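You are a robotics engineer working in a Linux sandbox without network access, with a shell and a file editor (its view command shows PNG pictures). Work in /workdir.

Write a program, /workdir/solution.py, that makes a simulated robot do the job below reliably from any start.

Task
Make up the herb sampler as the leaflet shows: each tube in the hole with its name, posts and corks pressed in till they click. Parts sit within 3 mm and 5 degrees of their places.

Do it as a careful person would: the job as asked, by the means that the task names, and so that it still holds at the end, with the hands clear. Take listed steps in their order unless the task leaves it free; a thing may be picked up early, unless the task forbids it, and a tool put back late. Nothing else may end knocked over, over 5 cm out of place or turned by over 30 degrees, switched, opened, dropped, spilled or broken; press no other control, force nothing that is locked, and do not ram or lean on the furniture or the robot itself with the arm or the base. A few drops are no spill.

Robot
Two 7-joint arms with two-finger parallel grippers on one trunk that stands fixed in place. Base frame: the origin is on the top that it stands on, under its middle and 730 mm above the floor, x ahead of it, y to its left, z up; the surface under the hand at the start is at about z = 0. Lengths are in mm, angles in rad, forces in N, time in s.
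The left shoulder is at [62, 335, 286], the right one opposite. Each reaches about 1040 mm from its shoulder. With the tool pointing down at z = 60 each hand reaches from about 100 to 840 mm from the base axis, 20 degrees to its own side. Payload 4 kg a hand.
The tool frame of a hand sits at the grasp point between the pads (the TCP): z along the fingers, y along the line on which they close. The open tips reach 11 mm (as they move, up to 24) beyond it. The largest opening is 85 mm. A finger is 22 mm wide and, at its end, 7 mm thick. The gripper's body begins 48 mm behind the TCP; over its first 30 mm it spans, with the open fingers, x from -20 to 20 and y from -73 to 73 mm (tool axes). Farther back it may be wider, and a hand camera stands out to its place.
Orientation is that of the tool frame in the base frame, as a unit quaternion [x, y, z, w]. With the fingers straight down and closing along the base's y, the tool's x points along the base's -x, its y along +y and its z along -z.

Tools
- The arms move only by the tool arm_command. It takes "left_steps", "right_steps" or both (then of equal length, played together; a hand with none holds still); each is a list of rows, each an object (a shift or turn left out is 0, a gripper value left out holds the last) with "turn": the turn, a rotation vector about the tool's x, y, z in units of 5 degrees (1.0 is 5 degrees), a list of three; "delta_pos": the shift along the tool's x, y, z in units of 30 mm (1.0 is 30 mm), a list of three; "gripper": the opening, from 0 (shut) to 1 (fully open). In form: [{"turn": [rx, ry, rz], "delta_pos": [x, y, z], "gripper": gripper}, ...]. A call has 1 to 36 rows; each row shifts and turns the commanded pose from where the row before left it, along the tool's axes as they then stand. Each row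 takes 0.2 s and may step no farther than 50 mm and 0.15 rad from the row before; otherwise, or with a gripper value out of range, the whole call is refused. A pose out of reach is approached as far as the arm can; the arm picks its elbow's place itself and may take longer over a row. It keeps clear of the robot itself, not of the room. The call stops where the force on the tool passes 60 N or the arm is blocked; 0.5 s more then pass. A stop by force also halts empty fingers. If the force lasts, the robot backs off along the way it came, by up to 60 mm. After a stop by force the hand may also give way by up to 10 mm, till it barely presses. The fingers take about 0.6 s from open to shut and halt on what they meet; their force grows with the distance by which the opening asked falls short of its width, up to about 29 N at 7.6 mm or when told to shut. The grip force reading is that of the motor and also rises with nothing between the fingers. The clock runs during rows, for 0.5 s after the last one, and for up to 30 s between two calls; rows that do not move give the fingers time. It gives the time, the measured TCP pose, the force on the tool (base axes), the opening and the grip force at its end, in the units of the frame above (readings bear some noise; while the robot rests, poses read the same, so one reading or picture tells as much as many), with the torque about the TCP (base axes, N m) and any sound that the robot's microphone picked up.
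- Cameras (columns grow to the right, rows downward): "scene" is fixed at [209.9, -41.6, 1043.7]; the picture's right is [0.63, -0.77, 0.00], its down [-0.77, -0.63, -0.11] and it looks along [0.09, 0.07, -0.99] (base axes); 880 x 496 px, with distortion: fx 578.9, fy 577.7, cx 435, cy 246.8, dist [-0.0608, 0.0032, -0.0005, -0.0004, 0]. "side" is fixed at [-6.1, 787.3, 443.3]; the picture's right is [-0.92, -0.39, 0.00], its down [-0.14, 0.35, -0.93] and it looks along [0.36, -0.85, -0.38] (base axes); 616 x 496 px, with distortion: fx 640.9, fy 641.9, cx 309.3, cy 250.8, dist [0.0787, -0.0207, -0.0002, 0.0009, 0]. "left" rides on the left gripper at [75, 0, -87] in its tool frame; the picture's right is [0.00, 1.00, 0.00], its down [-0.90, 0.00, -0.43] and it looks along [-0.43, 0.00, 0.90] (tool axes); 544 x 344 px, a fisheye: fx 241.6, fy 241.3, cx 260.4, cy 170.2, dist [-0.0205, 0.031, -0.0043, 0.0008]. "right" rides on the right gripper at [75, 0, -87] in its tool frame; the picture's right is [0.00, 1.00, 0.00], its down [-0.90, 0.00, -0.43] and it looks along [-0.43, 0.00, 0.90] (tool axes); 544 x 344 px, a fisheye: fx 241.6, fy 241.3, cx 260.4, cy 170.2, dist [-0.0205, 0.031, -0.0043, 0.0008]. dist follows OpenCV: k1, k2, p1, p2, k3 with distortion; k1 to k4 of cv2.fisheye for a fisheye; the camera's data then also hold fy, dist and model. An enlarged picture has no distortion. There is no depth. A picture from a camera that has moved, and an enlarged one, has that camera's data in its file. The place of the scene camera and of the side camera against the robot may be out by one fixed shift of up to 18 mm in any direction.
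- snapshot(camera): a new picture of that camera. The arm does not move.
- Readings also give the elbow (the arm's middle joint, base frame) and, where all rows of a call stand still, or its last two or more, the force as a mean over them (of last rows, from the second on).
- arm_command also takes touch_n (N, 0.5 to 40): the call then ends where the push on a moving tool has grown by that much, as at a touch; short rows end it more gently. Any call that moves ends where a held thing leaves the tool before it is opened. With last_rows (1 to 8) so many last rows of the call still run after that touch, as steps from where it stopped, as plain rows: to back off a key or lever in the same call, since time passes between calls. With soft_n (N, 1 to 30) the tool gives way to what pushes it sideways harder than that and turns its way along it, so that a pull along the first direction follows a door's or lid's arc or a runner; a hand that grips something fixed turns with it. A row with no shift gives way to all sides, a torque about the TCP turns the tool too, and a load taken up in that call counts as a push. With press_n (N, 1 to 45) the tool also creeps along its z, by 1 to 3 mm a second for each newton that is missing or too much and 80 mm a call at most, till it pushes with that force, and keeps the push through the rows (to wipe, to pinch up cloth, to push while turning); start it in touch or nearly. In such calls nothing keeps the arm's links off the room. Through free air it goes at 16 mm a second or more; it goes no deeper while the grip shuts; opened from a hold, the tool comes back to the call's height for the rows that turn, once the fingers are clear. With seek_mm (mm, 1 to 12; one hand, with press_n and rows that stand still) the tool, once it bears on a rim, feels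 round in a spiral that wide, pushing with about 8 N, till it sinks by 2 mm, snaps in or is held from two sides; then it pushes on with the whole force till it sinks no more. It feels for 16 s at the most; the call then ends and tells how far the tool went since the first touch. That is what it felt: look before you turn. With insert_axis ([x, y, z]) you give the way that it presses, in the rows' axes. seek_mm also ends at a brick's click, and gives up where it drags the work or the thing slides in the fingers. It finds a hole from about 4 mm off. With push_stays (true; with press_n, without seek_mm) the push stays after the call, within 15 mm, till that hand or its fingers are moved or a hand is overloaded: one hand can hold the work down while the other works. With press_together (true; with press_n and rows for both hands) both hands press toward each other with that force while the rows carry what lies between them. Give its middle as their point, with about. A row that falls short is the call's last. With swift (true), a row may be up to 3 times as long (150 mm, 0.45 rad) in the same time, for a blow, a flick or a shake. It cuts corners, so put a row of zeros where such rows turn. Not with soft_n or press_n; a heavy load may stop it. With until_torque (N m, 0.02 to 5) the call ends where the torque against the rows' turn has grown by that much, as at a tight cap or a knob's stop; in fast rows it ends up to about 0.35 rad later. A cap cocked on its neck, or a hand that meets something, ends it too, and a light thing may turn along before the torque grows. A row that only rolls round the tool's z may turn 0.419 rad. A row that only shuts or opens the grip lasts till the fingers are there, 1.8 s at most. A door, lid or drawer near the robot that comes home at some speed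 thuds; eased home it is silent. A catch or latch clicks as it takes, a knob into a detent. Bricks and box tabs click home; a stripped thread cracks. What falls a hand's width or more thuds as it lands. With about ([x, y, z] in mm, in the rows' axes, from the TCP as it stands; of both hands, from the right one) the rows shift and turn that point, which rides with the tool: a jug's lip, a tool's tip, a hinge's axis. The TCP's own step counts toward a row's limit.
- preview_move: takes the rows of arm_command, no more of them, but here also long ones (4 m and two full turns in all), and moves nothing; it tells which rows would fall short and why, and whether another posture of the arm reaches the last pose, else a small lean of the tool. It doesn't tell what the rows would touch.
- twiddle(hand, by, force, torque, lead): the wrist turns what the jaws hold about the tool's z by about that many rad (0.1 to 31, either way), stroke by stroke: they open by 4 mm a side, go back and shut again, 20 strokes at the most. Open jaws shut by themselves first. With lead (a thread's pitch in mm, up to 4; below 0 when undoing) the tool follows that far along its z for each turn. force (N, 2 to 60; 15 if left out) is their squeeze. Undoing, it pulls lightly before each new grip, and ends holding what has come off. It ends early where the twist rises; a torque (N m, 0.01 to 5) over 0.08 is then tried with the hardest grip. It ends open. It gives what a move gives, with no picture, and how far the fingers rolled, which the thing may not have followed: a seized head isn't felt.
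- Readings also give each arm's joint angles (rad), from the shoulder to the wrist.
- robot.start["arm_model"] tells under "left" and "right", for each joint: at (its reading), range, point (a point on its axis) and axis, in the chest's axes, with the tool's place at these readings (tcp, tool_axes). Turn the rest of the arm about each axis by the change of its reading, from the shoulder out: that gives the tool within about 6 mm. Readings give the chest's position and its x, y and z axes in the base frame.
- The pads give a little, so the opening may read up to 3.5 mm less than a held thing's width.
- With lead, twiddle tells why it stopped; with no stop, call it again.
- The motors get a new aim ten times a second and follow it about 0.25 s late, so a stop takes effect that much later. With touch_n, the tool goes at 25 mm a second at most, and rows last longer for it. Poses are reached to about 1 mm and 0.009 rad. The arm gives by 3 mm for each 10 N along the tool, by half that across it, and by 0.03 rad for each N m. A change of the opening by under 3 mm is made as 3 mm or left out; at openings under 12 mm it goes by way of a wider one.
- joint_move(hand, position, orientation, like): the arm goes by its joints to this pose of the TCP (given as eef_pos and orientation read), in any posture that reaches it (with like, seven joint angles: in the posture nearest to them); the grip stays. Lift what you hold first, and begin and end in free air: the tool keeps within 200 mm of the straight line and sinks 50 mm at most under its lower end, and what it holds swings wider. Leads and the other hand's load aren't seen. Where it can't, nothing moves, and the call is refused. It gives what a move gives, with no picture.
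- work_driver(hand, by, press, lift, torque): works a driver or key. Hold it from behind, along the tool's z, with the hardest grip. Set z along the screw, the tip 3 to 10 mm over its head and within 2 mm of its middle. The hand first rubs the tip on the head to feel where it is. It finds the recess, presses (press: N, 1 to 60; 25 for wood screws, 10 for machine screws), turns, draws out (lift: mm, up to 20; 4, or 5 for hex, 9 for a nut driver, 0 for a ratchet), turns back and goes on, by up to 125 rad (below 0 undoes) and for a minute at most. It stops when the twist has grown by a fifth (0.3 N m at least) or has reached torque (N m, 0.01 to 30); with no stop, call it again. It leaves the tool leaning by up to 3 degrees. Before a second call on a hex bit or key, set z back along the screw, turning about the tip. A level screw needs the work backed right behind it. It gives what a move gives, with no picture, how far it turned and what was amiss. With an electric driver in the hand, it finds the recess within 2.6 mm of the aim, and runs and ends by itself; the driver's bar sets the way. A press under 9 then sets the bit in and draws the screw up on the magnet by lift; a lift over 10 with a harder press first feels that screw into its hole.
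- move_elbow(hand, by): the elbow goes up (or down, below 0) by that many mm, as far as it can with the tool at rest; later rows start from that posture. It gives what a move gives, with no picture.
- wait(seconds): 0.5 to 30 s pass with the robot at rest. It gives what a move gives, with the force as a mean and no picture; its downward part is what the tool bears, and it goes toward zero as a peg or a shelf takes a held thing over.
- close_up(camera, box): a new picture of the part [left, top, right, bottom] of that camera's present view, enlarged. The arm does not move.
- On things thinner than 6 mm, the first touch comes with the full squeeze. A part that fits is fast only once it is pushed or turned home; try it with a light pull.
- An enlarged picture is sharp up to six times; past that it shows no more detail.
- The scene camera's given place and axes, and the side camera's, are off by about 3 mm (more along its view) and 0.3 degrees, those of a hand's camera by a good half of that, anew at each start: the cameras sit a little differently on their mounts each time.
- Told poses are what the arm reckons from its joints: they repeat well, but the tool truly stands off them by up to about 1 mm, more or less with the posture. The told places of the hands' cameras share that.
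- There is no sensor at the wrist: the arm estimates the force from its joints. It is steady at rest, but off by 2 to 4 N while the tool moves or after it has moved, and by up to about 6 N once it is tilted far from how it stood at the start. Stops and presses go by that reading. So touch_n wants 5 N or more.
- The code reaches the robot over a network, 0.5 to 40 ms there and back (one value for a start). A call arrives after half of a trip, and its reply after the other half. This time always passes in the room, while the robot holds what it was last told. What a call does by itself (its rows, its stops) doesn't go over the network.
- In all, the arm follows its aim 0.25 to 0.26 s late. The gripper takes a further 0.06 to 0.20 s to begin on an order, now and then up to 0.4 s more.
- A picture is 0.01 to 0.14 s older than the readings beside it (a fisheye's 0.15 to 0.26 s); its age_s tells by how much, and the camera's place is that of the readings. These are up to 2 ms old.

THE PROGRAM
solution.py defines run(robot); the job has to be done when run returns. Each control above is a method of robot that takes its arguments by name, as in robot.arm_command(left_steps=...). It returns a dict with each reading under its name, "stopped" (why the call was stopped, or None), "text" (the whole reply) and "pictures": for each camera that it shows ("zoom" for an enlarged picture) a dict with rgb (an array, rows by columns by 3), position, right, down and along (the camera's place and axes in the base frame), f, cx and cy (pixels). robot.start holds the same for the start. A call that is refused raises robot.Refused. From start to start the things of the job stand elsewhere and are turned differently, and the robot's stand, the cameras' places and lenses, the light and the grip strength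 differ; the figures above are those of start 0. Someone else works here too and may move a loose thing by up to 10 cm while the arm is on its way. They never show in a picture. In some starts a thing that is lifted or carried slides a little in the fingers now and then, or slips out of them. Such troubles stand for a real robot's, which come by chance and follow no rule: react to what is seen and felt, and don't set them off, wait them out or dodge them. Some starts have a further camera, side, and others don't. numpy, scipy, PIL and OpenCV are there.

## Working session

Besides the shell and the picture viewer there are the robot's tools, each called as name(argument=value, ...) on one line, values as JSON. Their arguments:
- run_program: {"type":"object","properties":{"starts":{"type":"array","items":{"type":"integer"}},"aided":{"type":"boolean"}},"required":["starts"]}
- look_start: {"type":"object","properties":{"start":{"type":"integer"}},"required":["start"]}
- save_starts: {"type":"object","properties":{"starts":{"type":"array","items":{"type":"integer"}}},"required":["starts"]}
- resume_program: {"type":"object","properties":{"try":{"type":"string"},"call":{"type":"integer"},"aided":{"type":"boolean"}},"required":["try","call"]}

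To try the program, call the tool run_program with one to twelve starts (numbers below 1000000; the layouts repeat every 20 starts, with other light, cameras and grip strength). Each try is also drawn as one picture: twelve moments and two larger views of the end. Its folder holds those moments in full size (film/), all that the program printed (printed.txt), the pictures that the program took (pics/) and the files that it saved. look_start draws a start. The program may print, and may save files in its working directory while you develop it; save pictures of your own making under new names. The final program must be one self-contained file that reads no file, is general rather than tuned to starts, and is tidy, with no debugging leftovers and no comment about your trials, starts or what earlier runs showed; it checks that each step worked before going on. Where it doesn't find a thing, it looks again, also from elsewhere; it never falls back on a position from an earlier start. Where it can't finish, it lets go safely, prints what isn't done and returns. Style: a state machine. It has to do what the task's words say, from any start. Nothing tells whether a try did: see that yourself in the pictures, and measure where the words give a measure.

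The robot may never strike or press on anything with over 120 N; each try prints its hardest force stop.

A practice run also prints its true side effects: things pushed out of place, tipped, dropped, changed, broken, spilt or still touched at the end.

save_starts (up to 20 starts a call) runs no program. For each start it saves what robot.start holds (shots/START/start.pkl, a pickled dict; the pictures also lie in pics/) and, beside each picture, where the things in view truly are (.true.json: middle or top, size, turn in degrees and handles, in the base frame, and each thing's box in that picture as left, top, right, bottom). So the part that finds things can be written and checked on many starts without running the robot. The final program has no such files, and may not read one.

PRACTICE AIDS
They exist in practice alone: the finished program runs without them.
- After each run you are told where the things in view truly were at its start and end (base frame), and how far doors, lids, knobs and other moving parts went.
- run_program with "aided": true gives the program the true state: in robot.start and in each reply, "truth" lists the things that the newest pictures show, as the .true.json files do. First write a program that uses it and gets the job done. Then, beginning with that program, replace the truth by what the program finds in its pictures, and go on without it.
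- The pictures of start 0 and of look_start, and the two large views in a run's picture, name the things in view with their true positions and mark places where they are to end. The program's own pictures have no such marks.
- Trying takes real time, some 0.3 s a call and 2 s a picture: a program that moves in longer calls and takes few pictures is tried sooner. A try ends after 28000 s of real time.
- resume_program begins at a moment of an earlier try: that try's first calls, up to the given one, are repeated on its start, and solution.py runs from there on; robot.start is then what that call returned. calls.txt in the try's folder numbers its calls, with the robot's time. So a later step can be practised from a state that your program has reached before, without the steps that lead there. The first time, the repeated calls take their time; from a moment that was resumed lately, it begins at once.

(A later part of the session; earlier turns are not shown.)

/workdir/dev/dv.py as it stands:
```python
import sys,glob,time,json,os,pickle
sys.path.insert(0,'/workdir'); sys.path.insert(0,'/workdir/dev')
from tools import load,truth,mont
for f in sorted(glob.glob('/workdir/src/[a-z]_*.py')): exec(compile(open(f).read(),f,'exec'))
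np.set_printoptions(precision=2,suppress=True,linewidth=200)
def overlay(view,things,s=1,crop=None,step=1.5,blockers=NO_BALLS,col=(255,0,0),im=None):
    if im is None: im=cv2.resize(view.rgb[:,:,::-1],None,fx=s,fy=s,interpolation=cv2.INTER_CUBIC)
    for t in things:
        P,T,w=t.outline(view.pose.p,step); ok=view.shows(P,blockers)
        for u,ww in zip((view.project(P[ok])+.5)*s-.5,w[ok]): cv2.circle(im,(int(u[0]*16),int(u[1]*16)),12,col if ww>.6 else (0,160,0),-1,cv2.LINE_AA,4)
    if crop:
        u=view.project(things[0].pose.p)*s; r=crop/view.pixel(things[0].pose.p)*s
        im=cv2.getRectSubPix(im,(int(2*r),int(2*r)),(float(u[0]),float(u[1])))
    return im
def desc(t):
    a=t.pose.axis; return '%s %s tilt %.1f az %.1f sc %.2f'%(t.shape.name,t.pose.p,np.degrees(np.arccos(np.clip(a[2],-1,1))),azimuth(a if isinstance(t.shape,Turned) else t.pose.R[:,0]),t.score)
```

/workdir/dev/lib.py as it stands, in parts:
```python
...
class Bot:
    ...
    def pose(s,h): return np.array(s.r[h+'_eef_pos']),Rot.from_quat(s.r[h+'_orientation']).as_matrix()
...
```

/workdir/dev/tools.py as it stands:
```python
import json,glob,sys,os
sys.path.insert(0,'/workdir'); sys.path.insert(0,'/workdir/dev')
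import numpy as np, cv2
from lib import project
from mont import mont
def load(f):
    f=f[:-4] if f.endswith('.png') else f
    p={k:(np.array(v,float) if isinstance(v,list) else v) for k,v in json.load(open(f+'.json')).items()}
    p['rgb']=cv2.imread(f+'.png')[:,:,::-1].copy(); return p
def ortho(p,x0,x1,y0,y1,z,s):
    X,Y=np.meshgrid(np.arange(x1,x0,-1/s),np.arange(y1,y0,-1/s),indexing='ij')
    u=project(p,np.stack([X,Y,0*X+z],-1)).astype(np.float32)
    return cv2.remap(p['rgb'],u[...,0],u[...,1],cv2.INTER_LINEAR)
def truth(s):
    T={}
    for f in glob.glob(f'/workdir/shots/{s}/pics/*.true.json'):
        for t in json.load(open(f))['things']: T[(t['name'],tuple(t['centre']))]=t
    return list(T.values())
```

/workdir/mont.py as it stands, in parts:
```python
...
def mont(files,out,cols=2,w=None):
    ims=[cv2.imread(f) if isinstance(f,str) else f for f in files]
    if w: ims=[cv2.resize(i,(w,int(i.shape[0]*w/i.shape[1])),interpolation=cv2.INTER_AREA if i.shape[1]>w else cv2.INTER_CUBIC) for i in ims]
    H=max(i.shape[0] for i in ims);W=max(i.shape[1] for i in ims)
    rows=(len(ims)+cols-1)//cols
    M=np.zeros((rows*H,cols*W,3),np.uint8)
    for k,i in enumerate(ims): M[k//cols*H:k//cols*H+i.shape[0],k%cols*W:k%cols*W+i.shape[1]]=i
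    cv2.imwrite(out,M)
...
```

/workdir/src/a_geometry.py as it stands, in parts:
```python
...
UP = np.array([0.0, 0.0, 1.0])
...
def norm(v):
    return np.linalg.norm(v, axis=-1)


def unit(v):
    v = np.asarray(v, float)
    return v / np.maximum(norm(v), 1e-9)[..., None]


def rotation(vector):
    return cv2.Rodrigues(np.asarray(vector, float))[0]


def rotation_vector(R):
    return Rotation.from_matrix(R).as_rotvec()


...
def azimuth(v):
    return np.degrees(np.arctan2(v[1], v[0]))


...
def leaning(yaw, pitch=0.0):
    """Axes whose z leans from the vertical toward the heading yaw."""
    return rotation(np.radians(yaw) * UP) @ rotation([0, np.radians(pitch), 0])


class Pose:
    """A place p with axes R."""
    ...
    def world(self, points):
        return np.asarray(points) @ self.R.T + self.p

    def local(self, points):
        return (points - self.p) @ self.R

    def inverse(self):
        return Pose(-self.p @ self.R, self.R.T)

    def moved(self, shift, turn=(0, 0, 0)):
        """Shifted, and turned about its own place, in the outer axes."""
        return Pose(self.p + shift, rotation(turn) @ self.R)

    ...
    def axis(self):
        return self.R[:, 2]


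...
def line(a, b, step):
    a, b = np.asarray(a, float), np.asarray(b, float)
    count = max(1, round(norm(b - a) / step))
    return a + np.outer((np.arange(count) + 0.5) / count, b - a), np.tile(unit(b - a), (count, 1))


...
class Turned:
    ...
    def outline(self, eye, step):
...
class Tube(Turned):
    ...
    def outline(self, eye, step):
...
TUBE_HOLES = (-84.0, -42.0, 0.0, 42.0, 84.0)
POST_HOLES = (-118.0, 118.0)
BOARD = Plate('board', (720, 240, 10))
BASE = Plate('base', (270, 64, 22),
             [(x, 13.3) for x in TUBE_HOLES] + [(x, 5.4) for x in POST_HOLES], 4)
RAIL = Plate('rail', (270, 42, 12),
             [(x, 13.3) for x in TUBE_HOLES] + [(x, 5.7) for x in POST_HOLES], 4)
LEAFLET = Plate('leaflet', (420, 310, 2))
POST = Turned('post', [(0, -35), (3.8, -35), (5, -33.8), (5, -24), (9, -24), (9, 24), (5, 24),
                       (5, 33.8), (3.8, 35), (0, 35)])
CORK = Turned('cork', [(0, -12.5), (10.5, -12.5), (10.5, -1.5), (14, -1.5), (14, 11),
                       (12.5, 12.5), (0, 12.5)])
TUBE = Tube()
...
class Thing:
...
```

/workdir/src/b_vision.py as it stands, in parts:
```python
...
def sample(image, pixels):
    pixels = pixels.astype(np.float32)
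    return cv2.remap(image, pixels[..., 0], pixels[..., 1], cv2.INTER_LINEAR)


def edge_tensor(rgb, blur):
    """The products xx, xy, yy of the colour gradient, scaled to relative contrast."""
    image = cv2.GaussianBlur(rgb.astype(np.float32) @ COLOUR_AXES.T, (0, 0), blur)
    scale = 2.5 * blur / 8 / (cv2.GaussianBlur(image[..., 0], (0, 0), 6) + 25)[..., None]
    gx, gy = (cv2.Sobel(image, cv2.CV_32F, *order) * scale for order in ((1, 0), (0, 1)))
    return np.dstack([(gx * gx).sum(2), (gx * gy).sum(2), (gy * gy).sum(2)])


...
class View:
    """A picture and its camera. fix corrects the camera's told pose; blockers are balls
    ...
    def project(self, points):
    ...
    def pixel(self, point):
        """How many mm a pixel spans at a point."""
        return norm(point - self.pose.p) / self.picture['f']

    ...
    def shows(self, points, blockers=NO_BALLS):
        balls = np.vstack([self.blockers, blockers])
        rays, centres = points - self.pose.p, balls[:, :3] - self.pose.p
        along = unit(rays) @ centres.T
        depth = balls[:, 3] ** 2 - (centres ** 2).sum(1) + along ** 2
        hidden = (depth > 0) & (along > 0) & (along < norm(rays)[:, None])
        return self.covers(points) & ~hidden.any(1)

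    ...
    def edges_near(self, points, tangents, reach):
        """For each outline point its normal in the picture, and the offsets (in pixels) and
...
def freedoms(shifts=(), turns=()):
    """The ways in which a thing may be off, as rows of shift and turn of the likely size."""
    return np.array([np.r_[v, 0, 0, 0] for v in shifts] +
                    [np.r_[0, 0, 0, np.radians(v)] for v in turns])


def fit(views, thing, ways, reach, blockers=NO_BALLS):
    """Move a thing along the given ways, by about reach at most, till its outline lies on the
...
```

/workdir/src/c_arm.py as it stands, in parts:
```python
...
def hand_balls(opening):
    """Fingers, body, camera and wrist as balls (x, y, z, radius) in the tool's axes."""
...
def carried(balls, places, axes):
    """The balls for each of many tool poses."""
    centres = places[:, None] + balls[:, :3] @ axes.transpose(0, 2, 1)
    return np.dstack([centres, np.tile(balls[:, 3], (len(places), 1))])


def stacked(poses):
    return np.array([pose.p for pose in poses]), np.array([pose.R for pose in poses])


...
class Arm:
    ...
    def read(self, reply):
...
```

run_program(starts=[1,7], aided=true)

```text
start 1: the program ran to its end; ended at 80 s after 88 calls; force stops 0; side effects: none; picture: runs/016_start1/film.png
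truly, at the start (base frame, mm): rack rail middle [390.0, -10.0, 16.0], turned -90.0 degrees; mint tube middle [330.0, 190.0, 68.0], turned -120.0 degrees; camomile tube middle [260.0, 310.0, 68.0], turned -105.0 degrees; hibiscus tube middle [330.0, 250.0, 68.0], turned -90.0 degrees; lavender tube middle [260.0, 250.0, 68.0], turned -75.0 degrees; marigold tube middle [260.0, 190.0, 68.0], turned -60.0 degrees; rack post middle [438.0, -151.0, 19.0], turned 106.0 degrees; rack post middle [315.0, -296.0, 19.0], turned 116.0 degrees; cork stopper middle [370.0, -237.0, 23.0], turned 92.0 degrees; cork stopper middle [362.0, -328.0, 23.0], turned -114.0 degrees; cork stopper middle [433.0, -286.0, 23.0], turned 21.0 degrees; cork stopper middle [320.0, -210.0, 23.0], turned -90.0 degrees; cork stopper middle [461.0, -345.0, 13.0], turned 89.0 degrees; rack base middle [270.0, -10.0, 21.0], turned -90.0 degrees; sampler board middle [330.0, -10.0, 19.0], turned -90.0 degrees; herb sampler leaflet middle [615.0, 34.0, 133.0], turned -92.0 degrees
truly, at the end (base frame, mm): rack rail middle [390.0, -10.0, 16.0], turned -90.0 degrees; mint tube middle [330.0, 190.0, 68.0], turned -120.0 degrees; camomile tube middle [260.0, 310.0, 68.0], turned -105.0 degrees; hibiscus tube middle [330.0, 250.0, 68.0], turned -90.0 degrees; lavender tube middle [260.0, 250.0, 68.0], turned -75.0 degrees; marigold tube middle [260.0, 190.0, 68.0], turned -60.0 degrees; rack post middle [438.0, -151.0, 19.0], turned 106.0 degrees; rack post middle [315.0, -296.0, 19.0], turned 116.0 degrees; cork stopper middle [370.0, -237.0, 23.0], turned 92.0 degrees; cork stopper middle [362.0, -328.0, 23.0], turned -114.0 degrees; cork stopper middle [433.0, -286.0, 23.0], turned 21.0 degrees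; cork stopper middle [320.0, -210.0, 23.0], turned -90.0 degrees; cork stopper middle [461.0, -345.0, 13.0], turned 89.0 degrees
left [380.4 460.4 300.2] [-0.2   0.11  0.22  1.77 -0.02  1.27  2.52]
right [ 379.8 -460.4  330.2] [-0.32  0.09  0.09  1.69 -0.01  1.36  2.5 ]
left cal [298.8 -10.5 178.6] [ 0.66  0.43 -0.41  1.79  0.22  0.96  1.97]
left cal [299.7 -10.5 180. ] [ 0.92  0.4  -0.04  1.8   0.01  0.94  0.6 ]
left cal [299.8 -10.3 179.9] [ 1.2   0.4   0.34  1.81 -0.16  0.95 -0.79]
left cal [300.5  -9.4  99.4] [ 1.16  0.54  0.29  1.92 -0.22  0.72 -0.74]
left tube [330.6 190.  200.5] [-180.   -0.] [ 0.85  0.13  0.43  2.11 -0.07  0.92 -0.38]
left tube [259.2 310.4 200.6] [-150.   -0.] [ 0.77 -0.16  0.6   2.36  0.1   0.91 -0.76]
right cal [300.3  -9.2 179.5] [ 0.48  0.44 -0.62  1.83  0.31  0.97  1.91]
right cal [299.5 -10.3 179.5] [ 0.73  0.38 -0.25  1.85  0.11  0.93  0.54]
right cal [299.8 -10.  179.8] [ 1.02  0.36  0.13  1.86 -0.06  0.92 -0.87]
right cal [299.9 -11.1 100. ] [ 1.    0.5   0.11  1.97 -0.08  0.68 -0.84]
right post [ 411.7 -105.2   71.8] [-240.   45.] [ 1.54  1.02  0.82  1.76  0.06  0.9  -1.99]
right post [ 314.3 -242.6   71.5] [90. 45.] [ 1.1   0.79  0.33  2.04  0.35  0.97 -2.67]
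right cork [ 370.1 -237.    98.3] [60.  0.] [ 0.46  0.39  0.22  2.2  -0.16  0.56 -2.21]
right cork [ 361.3 -328.6   97.7] [60. -0.] [ 0.18  0.36  0.23  2.27 -0.17  0.53 -1.91]
right cork [ 433.3 -286.6   97.4] [90.  0.] [ 0.16  0.47  0.06  2.04 -0.05  0.63 -1.64]
right cork [ 319.4 -209.7   98.3] [-240.    0.] [ 0.37  0.33 -0.07  2.32  0.06  0.49 -1.54]
right cork [ 460.9 -345.6   86.9] [90.  0.] [ 0.03  0.53  0.09  1.97 -0.07  0.65 -1.46]
right rail [389.8 -10.   92.5] [-210.   -0.] [ 0.63  0.63 -0.2   1.76  0.17  0.77 -1.44]

start 7: the program ran to its end; ended at 84 s after 90 calls; force stops 0; side effects: none; picture: runs/016_start7/film.png
truly, at the start (base frame, mm): rack rail middle [366.0, -13.0, 16.0], turned 93.0 degrees; mint tube middle [330.0, 240.0, 68.0], turned -120.0 degrees; camomile tube middle [260.0, 360.0, 68.0], turned -105.0 degrees; hibiscus tube middle [330.0, 300.0, 68.0], turned -90.0 degrees; lavender tube middle [260.0, 300.0, 68.0], turned -75.0 degrees; marigold tube middle [260.0, 240.0, 68.0], turned -60.0 degrees; rack post middle [438.0, -42.0, 19.0], turned -137.0 degrees; rack post middle [429.0, -188.0, 19.0], turned 167.0 degrees; cork stopper middle [254.0, -211.0, 23.0], turned 180.0 degrees; cork stopper middle [403.0, -334.0, 13.0], turned 5.0 degrees; cork stopper middle [260.0, -266.0, 23.0], turned 39.0 degrees; cork stopper middle [449.0, 14.0, 23.0], turned -21.0 degrees; cork stopper middle [292.0, -314.0, 23.0], turned -85.0 degrees; herb sampler leaflet middle [599.0, -55.0, 133.0], turned -86.0 degrees; sampler board middle [330.0, 40.0, 19.0], turned -90.0 degrees; rack base middle [270.0, 40.0, 21.0], turned -90.0 degrees
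truly, at the end (base frame, mm): rack rail middle [366.0, -13.0, 16.0], turned 93.0 degrees; mint tube middle [330.0, 240.0, 68.0], turned -120.0 degrees; camomile tube middle [260.0, 360.0, 68.0], turned -105.0 degrees; hibiscus tube middle [330.0, 300.0, 68.0], turned -90.0 degrees; lavender tube middle [260.0, 300.0, 68.0], turned -75.0 degrees; marigold tube middle [260.0, 240.0, 68.0], turned -60.0 degrees; rack post middle [438.0, -42.0, 19.0], turned -137.0 degrees; rack post middle [429.0, -188.0, 19.0], turned 167.0 degrees; cork stopper middle [254.0, -211.0, 23.0], turned 180.0 degrees; cork stopper middle [403.0, -334.0, 13.0], turned 5.0 degrees; cork stopper middle [260.0, -266.0, 23.0], turned 39.0 degrees; cork stopper middle [449.0, 14.0, 23.0], turned -21.0 degrees; cork stopper middle [292.0, -314.0, 23.0], turned -85.0 degrees
left [379.5 459.7 300.5] [-0.39  0.11 -0.    1.77 -0.    1.26  2.48]
right [ 379.4 -460.   300.2] [-0.67  0.12 -0.32  1.76  0.04  1.26  2.96]
left cal [300.1  39.8 179.1] [ 0.43  0.39 -0.59  1.91  0.27  0.93  1.99]
left cal [299.6  39.9 179.8] [ 0.68  0.33 -0.24  1.92  0.1   0.9   0.59]
left cal [300.2  39.9 179.5] [ 0.96  0.32  0.12  1.93 -0.05  0.9  -0.83]
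left cal [299.3  41.1  99.8] [ 0.95  0.46  0.1   2.04 -0.07  0.64 -0.81]
left tube [330.2 239.9 200.1] [-150.   -0.] [ 0.63  0.09  0.34  2.16 -0.04  0.9  -0.79]
left tube [260.3 359.9 199.9] [-120.   -0.] [ 0.44 -0.14  0.54  2.36  0.08  0.91 -1.  ]
right cal [299.9  39.6 180.8] [ 0.49  0.57 -0.76  1.7   0.44  1.06  1.75]
right cal [300.3  39.9 180.1] [ 1.02  0.44  0.04  1.72 -0.02  0.98  0.6 ]
right cal [300.2  40.2 180. ] [ 1.29  0.46  0.42  1.74 -0.22  0.99 -0.79]
right cal [300.1  39.4  99.9] [ 1.27  0.59  0.4   1.83 -0.3   0.79 -0.72]
right post [411.    4.6  71.6] [-240.   45.] [ 1.61  1.2   0.99  1.38 -0.19  1.22 -1.86]
right post [ 428.4 -135.7   71.7] [90. 45.] [ 1.04  0.98  0.36  1.46  0.25  1.31 -2.46]
right cork [ 262.8 -194.3   95.7] [60. 15.] [ 0.98  0.42  0.36  2.25 -0.06  0.73 -2.68]
right cork [ 403.3 -296.8   76.9] [90. 30.] [ 0.81  0.66  0.43  2.05  0.32  0.73 -2.26]
right cork [ 269.7 -249.7   95.5] [60. 15.] [ 0.85  0.38  0.41  2.33 -0.01  0.67 -2.54]
right cork [448.8  14.6  97.6] [90.  0.] [ 0.81  0.71  0.13  1.54 -0.1   0.9  -2.22]
right cork [ 309.6 -305.    94.2] [30. 15.] [ 0.58  0.46  0.51  2.22 -0.16  0.76 -2.57]
right rail [366.5 -12.7  91.9] [90.  0.] [ 0.88  0.59  0.12  1.83 -0.09  0.73 -2.29]
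```

```bash
cd /workdir; ls runs/016_start1; cat >> dev/dv.py <<'E'
def from_truth(t):
    n=t['name']; c=np.array(t['centre'],float); yaw=t['yaw']
    if 'board' in n: return Thing(BOARD,Pose([*c[:2],5],leaning(90)))
    if 'base' in n: return Thing(BASE,Pose(c,leaning(yaw)))
    if 'rail' in n: return Thing(RAIL,Pose(c,leaning(yaw)))
    if 'leaflet' in n: return Thing(LEAFLET,Pose(c,leaning(yaw+90,-55)@leaning(90)))
    if 'tube' in n: return Thing(TUBE,Pose([*c[:2],67.5]))
    if 'post' in n: return Thing(POST,Pose(c,leaning(yaw+90,90)))
    if 'cork' in n: return Thing(CORK,Pose(c-[0,0,.5*(t['tilt'] in (0,180))],leaning(yaw+90,t['tilt'])))
def data(d):
    D=pickle.load(open(f'/workdir/runs/{d}/data.pkl','rb')); D['things']=[from_truth(t) for t in D['truth']]; return D
def hview(l,err=Pose()):
    T=Pose(*l['tool']); b=carried(hand_balls(l['opening']),*stacked([T]))[0]
    return View(l['picture'],T@err@T.inverse(),b[norm(b[:,:3]-l['picture']['position'])>45])
I3=np.eye(3)
E
cat > dev/t3.py <<'E'
from dv import *
ims=[]
for d in ('016_start1','016_start7'):
    D=data(d); base=[t for t in D['things'] if t.shape is BASE][0]
    for l in D['looks']:
        if l['tag']!='cal': continue
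        v=hview(l); t=fit([v],base,freedoms(4*I3,1*I3),8); t=fit([v],t,freedoms(2*I3,1*I3),2)
        print(l['hand'],v.rgb.shape,round(v.picture['f']),t.pose.p-base.pose.p,np.degrees(rotation_vector(t.pose.R@base.pose.R.T)),round(t.score,2),'in tool',(t.pose.p-base.pose.p)@l['tool'][1])
        if d.endswith('7') and l['hand']=='right': ims.append(overlay(v,[t],2,step=2))
mont(ims,'/workdir/pics/a.png',2,950)
E
cd dev; python3 t3.py
```

```text
calls.txt
data.pkl
film
film.png
pics
printed.txt
solution.py
left (544, 544, 3) 413 [-0.16  1.44  0.89] [-0.03 -1.   -0.1 ] 0.85 in tool [ 0.16  1.45 -0.89]
left (544, 544, 3) 449 [-1.24  0.23  0.6 ] [-0.01  0.38 -0.01] 0.94 in tool [-0.23  1.24 -0.6 ]
left (544, 544, 3) 467 [-0.22 -0.57  0.7 ] [-0.    0.31 -0.01] 0.93 in tool [-0.22  0.57 -0.71]
left (544, 544, 3) 315 [ 0.11 -0.55  0.77] [-0.02  0.06 -0.02] 0.88 in tool [ 0.11  0.55 -0.77]
right (544, 544, 3) 413 [-2.12  0.95  6.51] [-0.04 -1.04  0.1 ] 0.88 in tool [ 2.12  0.92 -6.51]
right (544, 544, 3) 450 [1.03 2.06 6.28] [0.14 0.69 0.06] 0.91 in tool [ 2.08  1.02 -6.28]
right (544, 544, 3) 467 [ 1.56 -0.86  6.2 ] [0.08 0.36 0.12] 0.9 in tool [ 1.57  0.84 -6.2 ]
right (544, 544, 3) 319 [ 1.87 -0.71  6.04] [0.06 0.04 0.11] 0.85 in tool [ 1.88  0.7  -6.03]
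left (544, 544, 3) 413 [ 1.2  0.  -1.6] [ 0.11 -1.15  0.1 ] 0.89 in tool [-1.2 -0.   1.6]
left (544, 544, 3) 451 [-0.35  0.58 -1.75] [0.09 0.38 0.04] 0.93 in tool [-0.58  0.34  1.76]
left (544, 544, 3) 465 [-0.94 -1.38 -1.96] [-0.13  0.74  0.03] 0.89 in tool [-0.93  1.37  1.96]
left (544, 544, 3) 316 [-0.61 -1.2  -2.02] [-0.13  0.2   0.04] 0.85 in tool [-0.62  1.21  2.01]
right (544, 544, 3) 417 [-1.2  -0.47 -0.19] [-0.13 -0.94 -0.09] 0.91 in tool [ 1.2  -0.47  0.19]
right (544, 544, 3) 450 [ 0.12  1.07 -0.23] [-0.11  0.49 -0.14] 0.92 in tool [1.07 0.12 0.23]
right (544, 544, 3) 470 [ 1.6   0.31 -0.58] [ 0.02  0.43 -0.09] 0.91 in tool [ 1.6  -0.31  0.58]
right (544, 544, 3) 317 [ 1.65 -0.1  -0.48] [ 0.06  0.2  -0.13] 0.83 in tool [1.65 0.09 0.48]
```

View /workdir/pics/a.png

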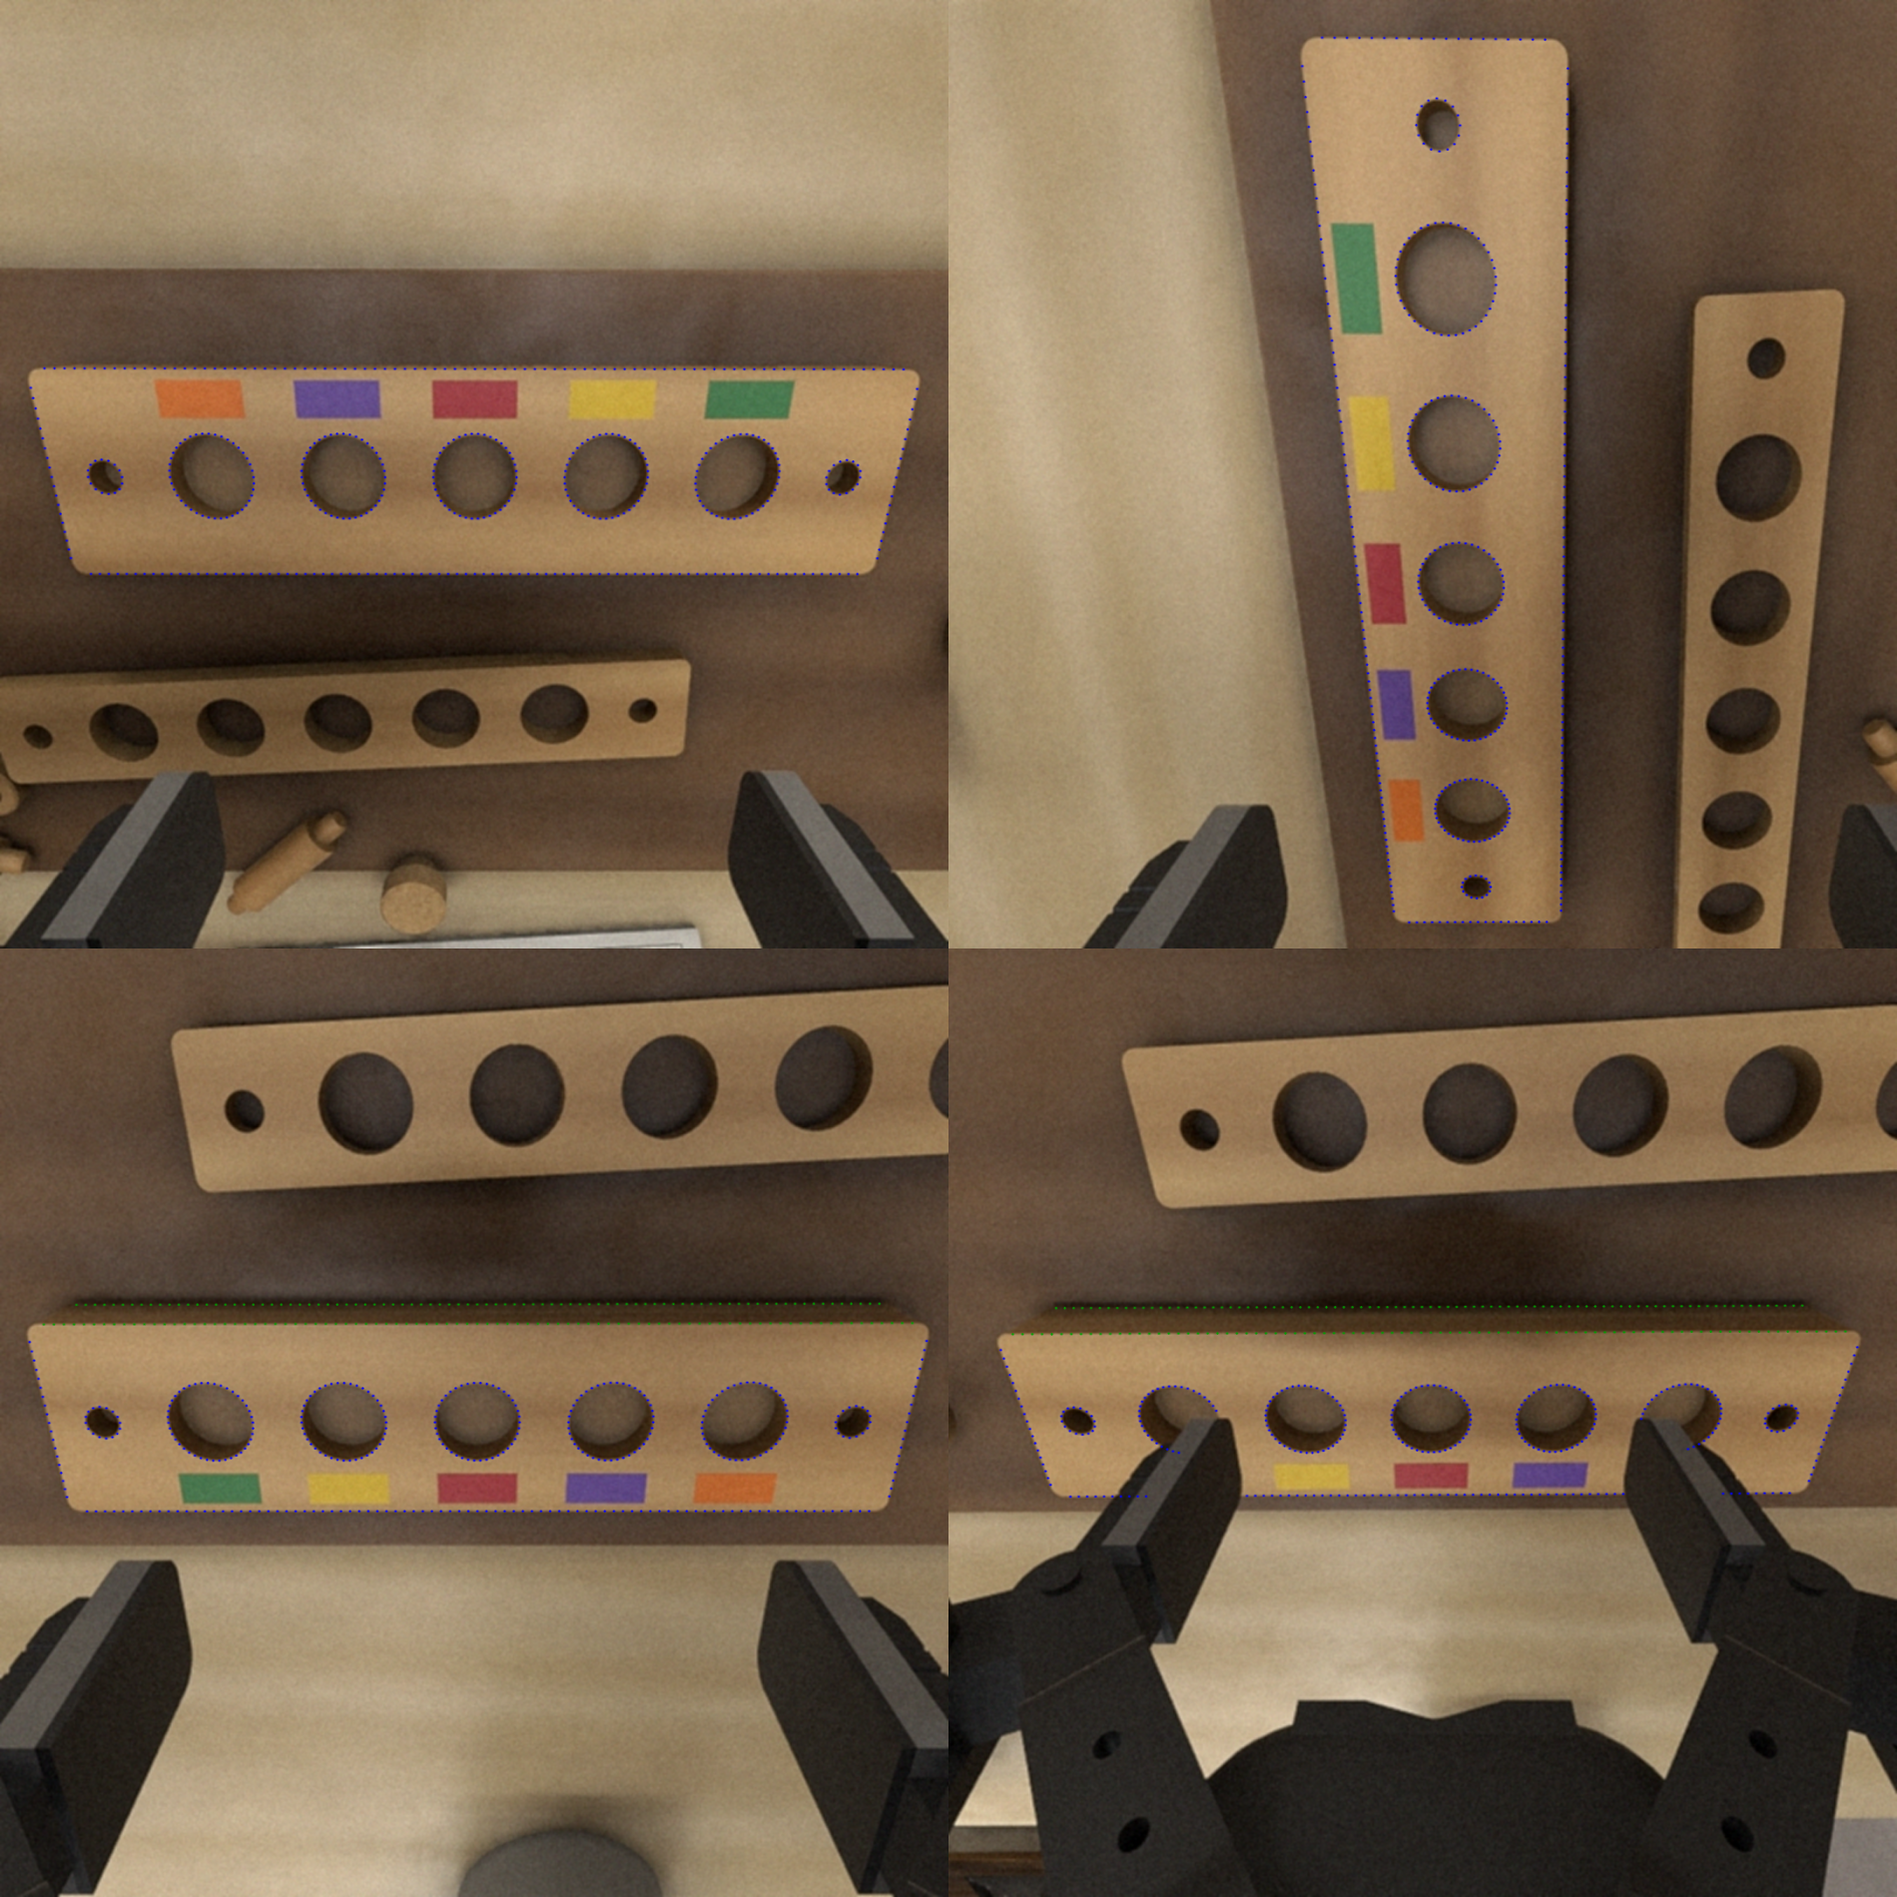

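```bash
cd /workdir; cat >> src/b_vision.py <<'E'


def mount_error(tools, sightings):
    """How a hand camera sits off its told place, in the tool's axes, from where the base seemed
    to be at several tool poses."""
    ends = np.outer(POST_HOLES, (1, 0, 0)) + BASE.top * UP
    first = Pose([*sightings[0].p[:2], 2 * BOARD.top + BASE.top],
                 leaning(azimuth(sightings[0].R[:, 0])))

    def error(x):
        return Pose(x[:3], rotation(x[3:6]))

    def misfit(x):
        base = first.moved([x[6], x[7], 0], x[8] * UP).world(ends)
        gaps = [(tool @ error(x) @ tool.inverse() @ seen).world(ends) - base
                for tool, seen in zip(tools, sightings)]
        return np.r_[np.ravel(gaps) / 0.25, x[:3] / 4, x[3:6] / 0.004]

    return error(least_squares(misfit, np.zeros(9)).x)
E
cat >> dev/dv.py <<'E'
def calib(D,hand,n=3):
    base=[t for t in D['things'] if t.shape is BASE][0]; T=[];S=[]
    for l in [l for l in D['looks'] if l['tag']=='cal' and l['hand']==hand][:n]:
        v=hview(l); t=fit([v],base,freedoms(4*I3,.3*I3),8); T.append(Pose(*l['tool'])); S.append(t.pose)
    return mount_error(T,S)
def resid(v,t,reach=1.0,step=.7):
    P,T,w=t.outline(v.pose.p,step); ok=v.shows(P); P,T,w=P[ok],T[ok],w[ok]; px=v.pixel(t.pose.p)
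    n,o,s=v.edges_near(P,T,reach/px); k=np.argmax(s*np.exp(-(o*px/reach)**2),1); i=np.arange(len(P))
    J=np.stack([((v.project(P+.01*a)-v.project(P))*n).sum(1)*100 for a in t.pose.R.T],1)
    return t.pose.local(P),J,o[i,k],s[i,k]
E
cat > dev/t4.py <<'E'
from dv import *
ims=[]; rows=[]
for d in ('016_start1','016_start7'):
    D=data(d); base=[t for t in D['things'] if t.shape is BASE][0]
    E={h:calib(D,h) for h in('left','right')}
    for h,e in E.items(): print(h,e.p,np.degrees(rotation_vector(e.R)))
    for l in D['looks']:
        v=hview(l,E[l['hand']])
        if l['tag']=='cal':
            t=fit([v],base,freedoms(I3,[UP]),2); L,J,o,s=resid(v,t); ok=s>.5
            g=lambda m,dirn:np.median((o/np.einsum('ij,ij->i',J,dirn+0*L))[m&ok]).round(2) if (m&ok).any() else None
            top=L[:,2]>0; hx=np.array(TUBE_HOLES+POST_HOLES); c=hx[np.argmin(abs(L[:,:1]-hx),1)]; rad=unit((L-np.outer(c,[1,0,0]))*[1,1,0]); inn=(abs(L[:,1])<20)&(abs(L[:,0])<130)
            print(' base',t.pose.p-base.pose.p,'y+',g(top&(L[:,1]>31),I3[1]),'y-',g(top&(L[:,1]<-31),-I3[1]),'x',g(top&(abs(L[:,0])>134),np.sign(L[:,:1])*I3[0]),'big',g(inn&(abs(c)<100),rad),'small',g(inn&(abs(c)>100),rad),'bot',g(~top,UP))
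        else:
            t0=min(D['things'],key=lambda t:norm(t.pose.p-l['tag'][1]))
            t=fit([v],t0,freedoms(I3,2*I3 if t0.shape is not TUBE else []),3); print(' ',desc(t),'d',t.pose.p-t0.pose.p)
            if d.endswith('7') and (t.shape is not CORK or t.pose.axis[2]<.9): ims.append(overlay(v,[t],3,crop=None if t.shape is RAIL else t.shape.size+3,step=1))
mont(ims,'/workdir/pics/a.png',3,640)
E
cd dev; python3 t4.py
```

```text
left [-0.01 -1.03  0.76] [-0.01 -0.03 -0.  ]
right [-1.64 -1.14  6.34] [-0.04 -0.13  0.  ]
 base [-0.17  0.45  0.15] y+ 0.22 y- 0.85 x 0.01 big -0.22 small -0.43 bot None
 base [-0.19  0.33 -0.11] y+ 0.09 y- 0.12 x 0.11 big -0.18 small -0.4 bot None
 base [-0.26  0.41  0.01] y+ 0.17 y- 0.08 x 0.13 big -0.21 small -0.43 bot 0.84
 base [0.07 0.43 0.04] y+ 0.17 y- 0.06 x 0.19 big -0.22 small -0.51 bot 0.61
  tube [329.91 190.15  66.97] tilt 0.0 az 0.0 sc 0.54 d [-0.09  0.15 -0.53]
  tube [260.72 310.79  67.31] tilt 0.0 az 0.0 sc 0.53 d [ 0.72  0.79 -0.19]
 base [-0.3  -0.1   0.18] y+ 0.32 y- 0.38 x 0.04 big -0.33 small -0.52 bot None
 base [ 0.09  0.09 -0.04] y+ 0.2 y- 0.2 x 0.08 big -0.27 small -0.52 bot None
 base [-0.34  0.19 -0.01] y+ 0.23 y- 0.18 x 0.17 big -0.35 small -0.58 bot 0.75
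 base [ 0.11  0.4  -0.21] y+ 0.24 y- 0.17 x 0.24 big -0.36 small -0.63 bot 0.43
  post [ 437.46 -151.46   18.62] tilt 89.9 az -164.0 sc 0.79 d [-0.54 -0.46 -0.38]
  post [ 315.14 -296.53   19.03] tilt 89.8 az -154.4 sc 0.84 d [ 0.14 -0.53  0.03]
  cork [ 370.36 -236.06   21.84] tilt 1.5 az -114.9 sc 0.79 d [ 0.36  0.94 -0.66]
  cork [ 362.22 -326.95   21.57] tilt 1.2 az -117.1 sc 0.76 d [ 0.22  1.05 -0.93]
  cork [ 432.89 -285.14   21.85] tilt 0.9 az -83.9 sc 0.74 d [-0.11  0.86 -0.65]
  cork [ 319.72 -209.18   21.53] tilt 1.4 az -53.8 sc 0.72 d [-0.28  0.82 -0.97]
  cork [ 461.17 -343.93   11.91] tilt 1.0 az -93.7 sc 0.69 d [ 0.17  1.07 -0.59]
  rail [389.97  -9.81  15.72] tilt 0.0 az -89.9 sc 0.79 d [-0.03  0.19 -0.28]
left [ 0.94 -0.43 -1.73] [ 0.07  0.02 -0.  ]
right [-1.48  0.14 -0.3 ] [-0.06  0.02 -0.  ]
 base [ 0.04 -0.61  0.21] y+ 0.27 y- 0.35 x 0.02 big -0.24 small -0.44 bot None
 base [ 0.33 -0.4  -0.02] y+ 0.1 y- 0.13 x 0.12 big -0.2 small -0.4 bot None
 base [ 0.2  -0.76 -0.14] y+ 0.23 y- 0.12 x 0.16 big -0.25 small -0.47 bot 2.7
 base [ 0.38 -0.71 -0.28] y+ 0.23 y- 0.07 x 0.23 big -0.26 small -0.55 bot 0.86
  tube [330.51 239.59  67.2 ] tilt 0.0 az 0.0 sc 0.51 d [ 0.51 -0.41 -0.3 ]
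  tube [261.06 360.46  67.13] tilt 0.0 az 0.0 sc 0.53 d [ 1.06  0.46 -0.37]
 base [ 0.07 -0.2   0.2 ] y+ 0.26 y- 0.27 x 0.03 big -0.22 small -0.4 bot None
 base [ 0.48 -0.36  0.11] y+ 0.12 y- 0.13 x 0.11 big -0.21 small -0.39 bot None
 base [ 0.25  0.01 -0.24] y+ 0.18 y- 0.08 x 0.16 big -0.24 small -0.46 bot 0.95
 base [ 0.24 -0.31 -0.18] y+ 0.22 y- 0.04 x 0.23 big -0.25 small -0.56 bot 1.98
  post [437.65 -42.58  18.71] tilt 89.8 az -47.0 sc 0.74 d [-0.35 -0.58 -0.29]
  post [ 429.19 -188.84   18.63] tilt 89.7 az -103.5 sc 0.78 d [ 0.19 -0.84 -0.37]
  cork [ 253.87 -210.7    22.75] tilt 0.5 az -101.7 sc 0.83 d [-0.13  0.3   0.25]
  cork [ 403.75 -335.61   13.27] tilt 68.9 az 96.4 sc 0.21 d [ 0.75 -1.61  0.27]
  cork [ 259.64 -265.95   22.78] tilt 0.6 az -113.8 sc 0.86 d [-0.36  0.05  0.28]
  cork [448.83  14.15  22.05] tilt 1.5 az -87.7 sc 0.66 d [-0.17  0.15 -0.45]
  cork [ 291.96 -313.6    22.36] tilt 0.5 az -121.1 sc 0.82 d [-0.04  0.4  -0.14]
  rail [366.23 -13.37  15.94] tilt 0.1 az 92.6 sc 0.92 d [ 0.23 -0.37 -0.06]
```

View /workdir/pics/a.png

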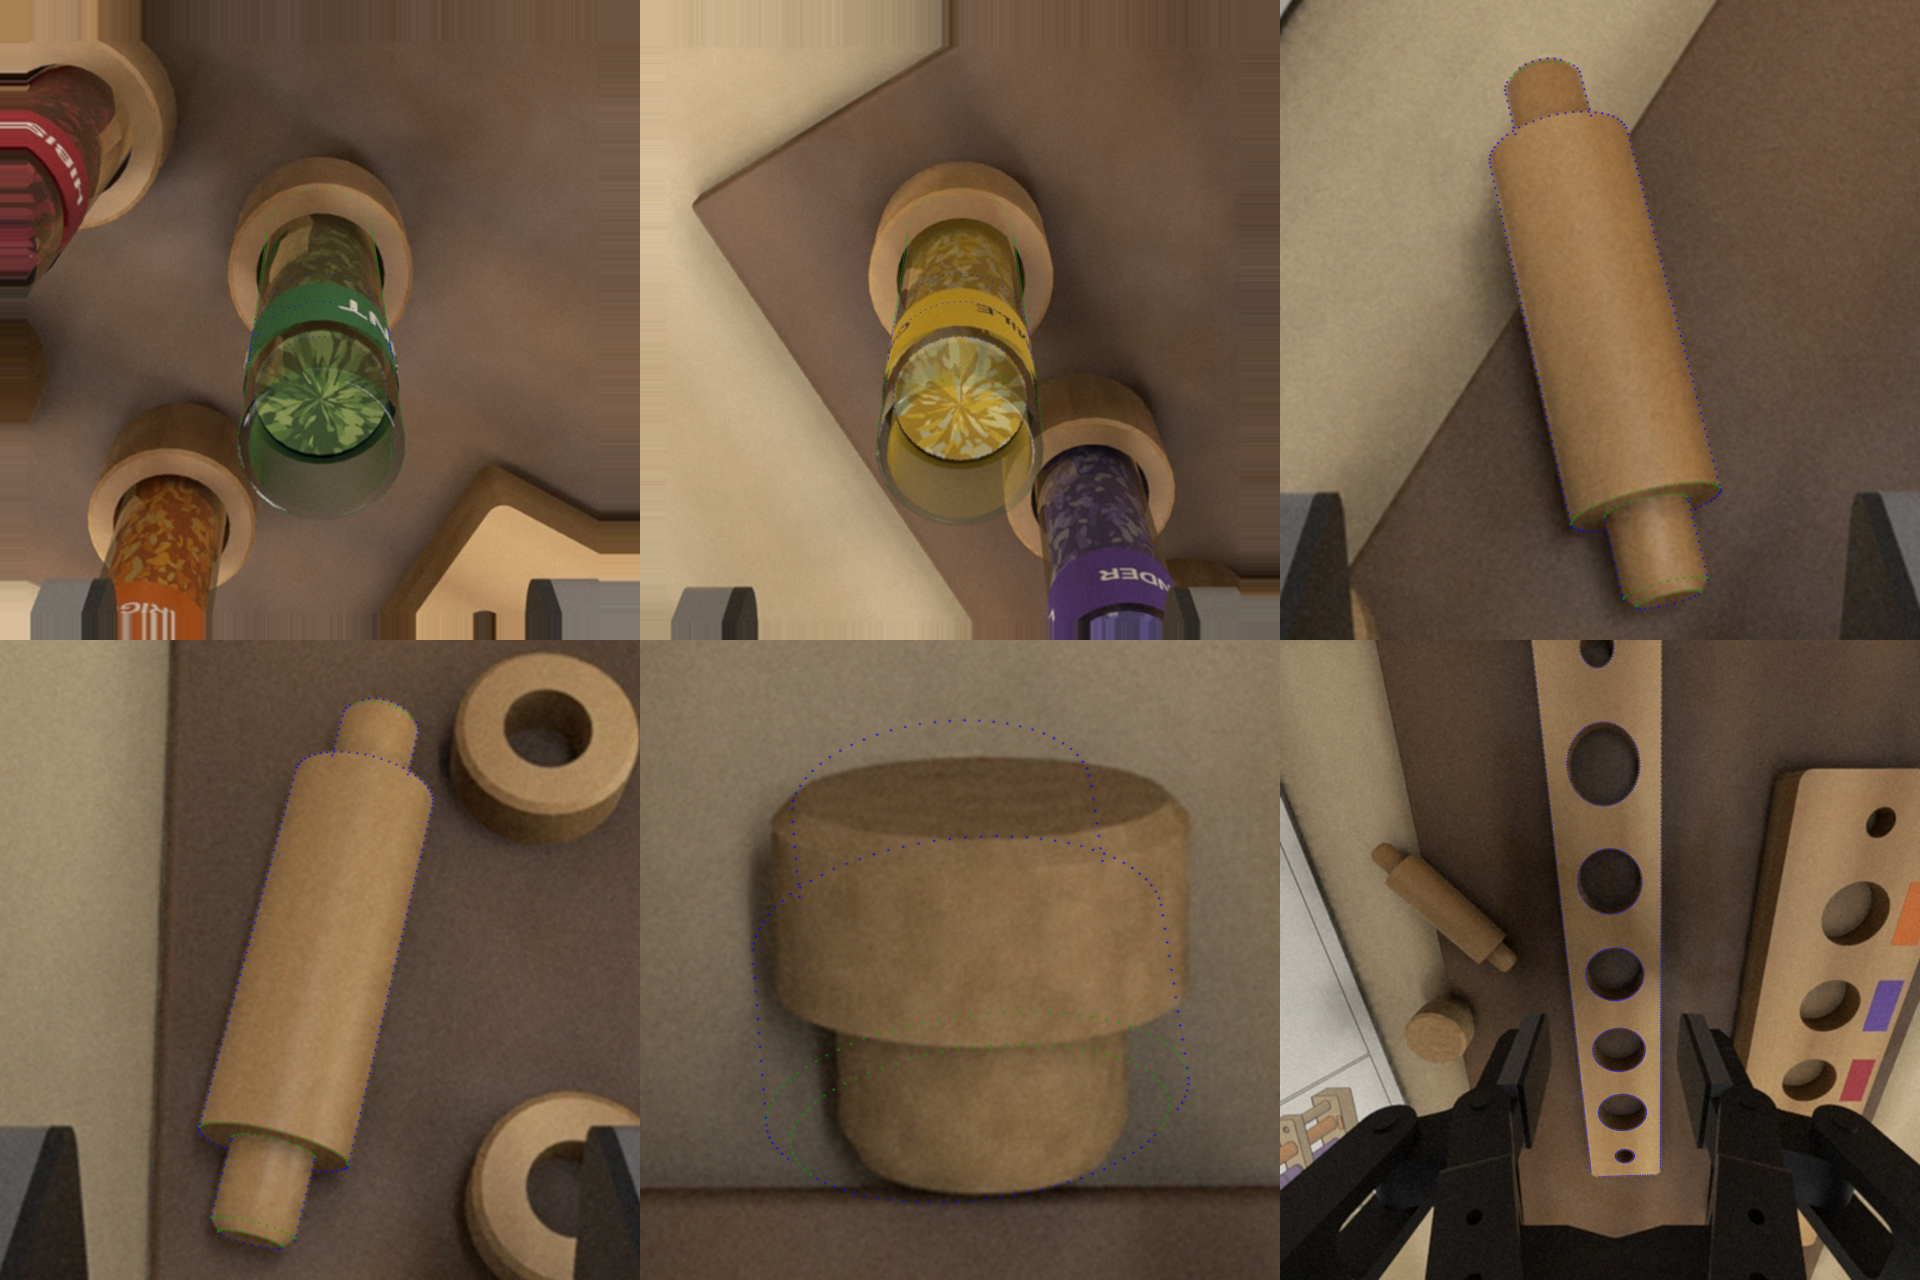

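```bash
cd /workdir; sed -i "s/leaning(yaw+90,t\['tilt'\])/leaning(yaw-90,t['tilt'])/" dev/dv.py dev/collect.py
cat > dev/t5.py <<'E'
from dv import *
ims=[]
def grid(im,w,s,W):
    for h in range(-w,w,2):
        cv2.line(im,(0,int((w-h)*s)),(14 if h%10 else 30,int((w-h)*s)),(255,255,0),1)
        if h%10==0 or s>20: cv2.putText(im,str(h),(32,int((w-h)*s)+4),0,.5,(255,255,0))
    for r in range(-W,W,2): cv2.line(im,(int((W+r)*s),0),(int((W+r)*s),14 if r%10 else 30),(255,255,0),1)
    return im
for d in ('016_start1','016_start7'):
    D=data(d); E={h:calib(D,h) for h in('left','right')}
    for l in D['looks']:
        if l['tag']=='cal': continue
        v=hview(l,E[l['hand']]); t=min(D['things'],key=lambda t:norm(t.pose.p-l['tag'][1]))
        if t.shape is TUBE and len(ims)<2:
            az=azimuth(v.pose.p-t.pose.p); s=7
            H,A=np.meshgrid(np.arange(62,-62,-1/s),np.arange(-180,180,.8),indexing='ij')
            P=t.pose.p+np.stack([12.5*np.cos(np.radians(A+az)),12.5*np.sin(np.radians(A+az)),H],-1)
            ims.append(grid(sample(v.rgb[:,:,::-1].copy(),v.project(P)),62,s,1))
        if t.shape is CORK and t.pose.axis[2]<.9:
            t=fit([v],t,freedoms(I3,3*I3),3); print(desc(t)); s=24; a=t.pose.axis; e=unit(np.cross(a,v.pose.p-t.pose.p))
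            H,Rr=np.meshgrid(np.arange(18,-18,-1/s),np.arange(-18,18,1/s),indexing='ij')
            ims.append(grid(sample(v.rgb[:,:,::-1].copy(),v.project(t.pose.p+H[...,None]*a+Rr[...,None]*e)),18,s,18))
cv2.imwrite('/workdir/pics/a.png',np.hstack([i[:864] for i in ims]))
src=open('/workdir/src/b_vision.py').read()
for g in (1,1.5,2.2):
    exec(src.replace("rgb.astype(np.float32) @","(255*(rgb.astype(np.float32)/255)**%f) @"%g))
    for d in ('016_start1','016_start7'):
        D=data(d); base=[t for t in D['things'] if t.shape is BASE][0]; out=[]
        for l in D['looks']:
            if l['tag']!='cal': continue
            v=hview(l); t=fit([v],base,freedoms(4*I3,.3*I3),8); L,J,o,s=resid(v,t); ok=s>.5
            G=lambda m,dirn:np.median((o/np.einsum('ij,ij->i',J,dirn+0*L))[m&ok])
            top=L[:,2]>0; hx=np.array(TUBE_HOLES+POST_HOLES); c=hx[np.argmin(abs(L[:,:1]-hx),1)]; rad=unit((L-np.outer(c,[1,0,0]))*[1,1,0]); inn=(abs(L[:,1])<20)&(abs(L[:,0])<130)
            out.append([G(top&(L[:,1]>31),I3[1]),G(top&(L[:,1]<-31),-I3[1]),G(inn&(abs(c)<100),rad),G(inn&(abs(c)>100),rad)])
        print(g,d,np.median(out[:4],0),np.median(out[4:],0))
E
cd dev; python3 t5.py
```

```text
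cork [ 402.29 -335.29   10.81] tilt 69.6 az -89.9 sc 0.58
1 016_start1 [ 0.14  0.08 -0.22 -0.43] [ 0.2   0.16 -0.34 -0.55]
1 016_start7 [ 0.2   0.1  -0.25 -0.47] [ 0.17  0.1  -0.24 -0.44]
1.5 016_start1 [ 0.14  0.08 -0.22 -0.43] [ 0.2   0.16 -0.34 -0.55]
1.5 016_start7 [ 0.2   0.1  -0.25 -0.47] [ 0.17  0.1  -0.24 -0.44]
2.2 016_start1 [ 0.14  0.08 -0.22 -0.43] [ 0.2   0.16 -0.34 -0.55]
2.2 016_start7 [ 0.2   0.1  -0.25 -0.47] [ 0.17  0.1  -0.24 -0.44]
```

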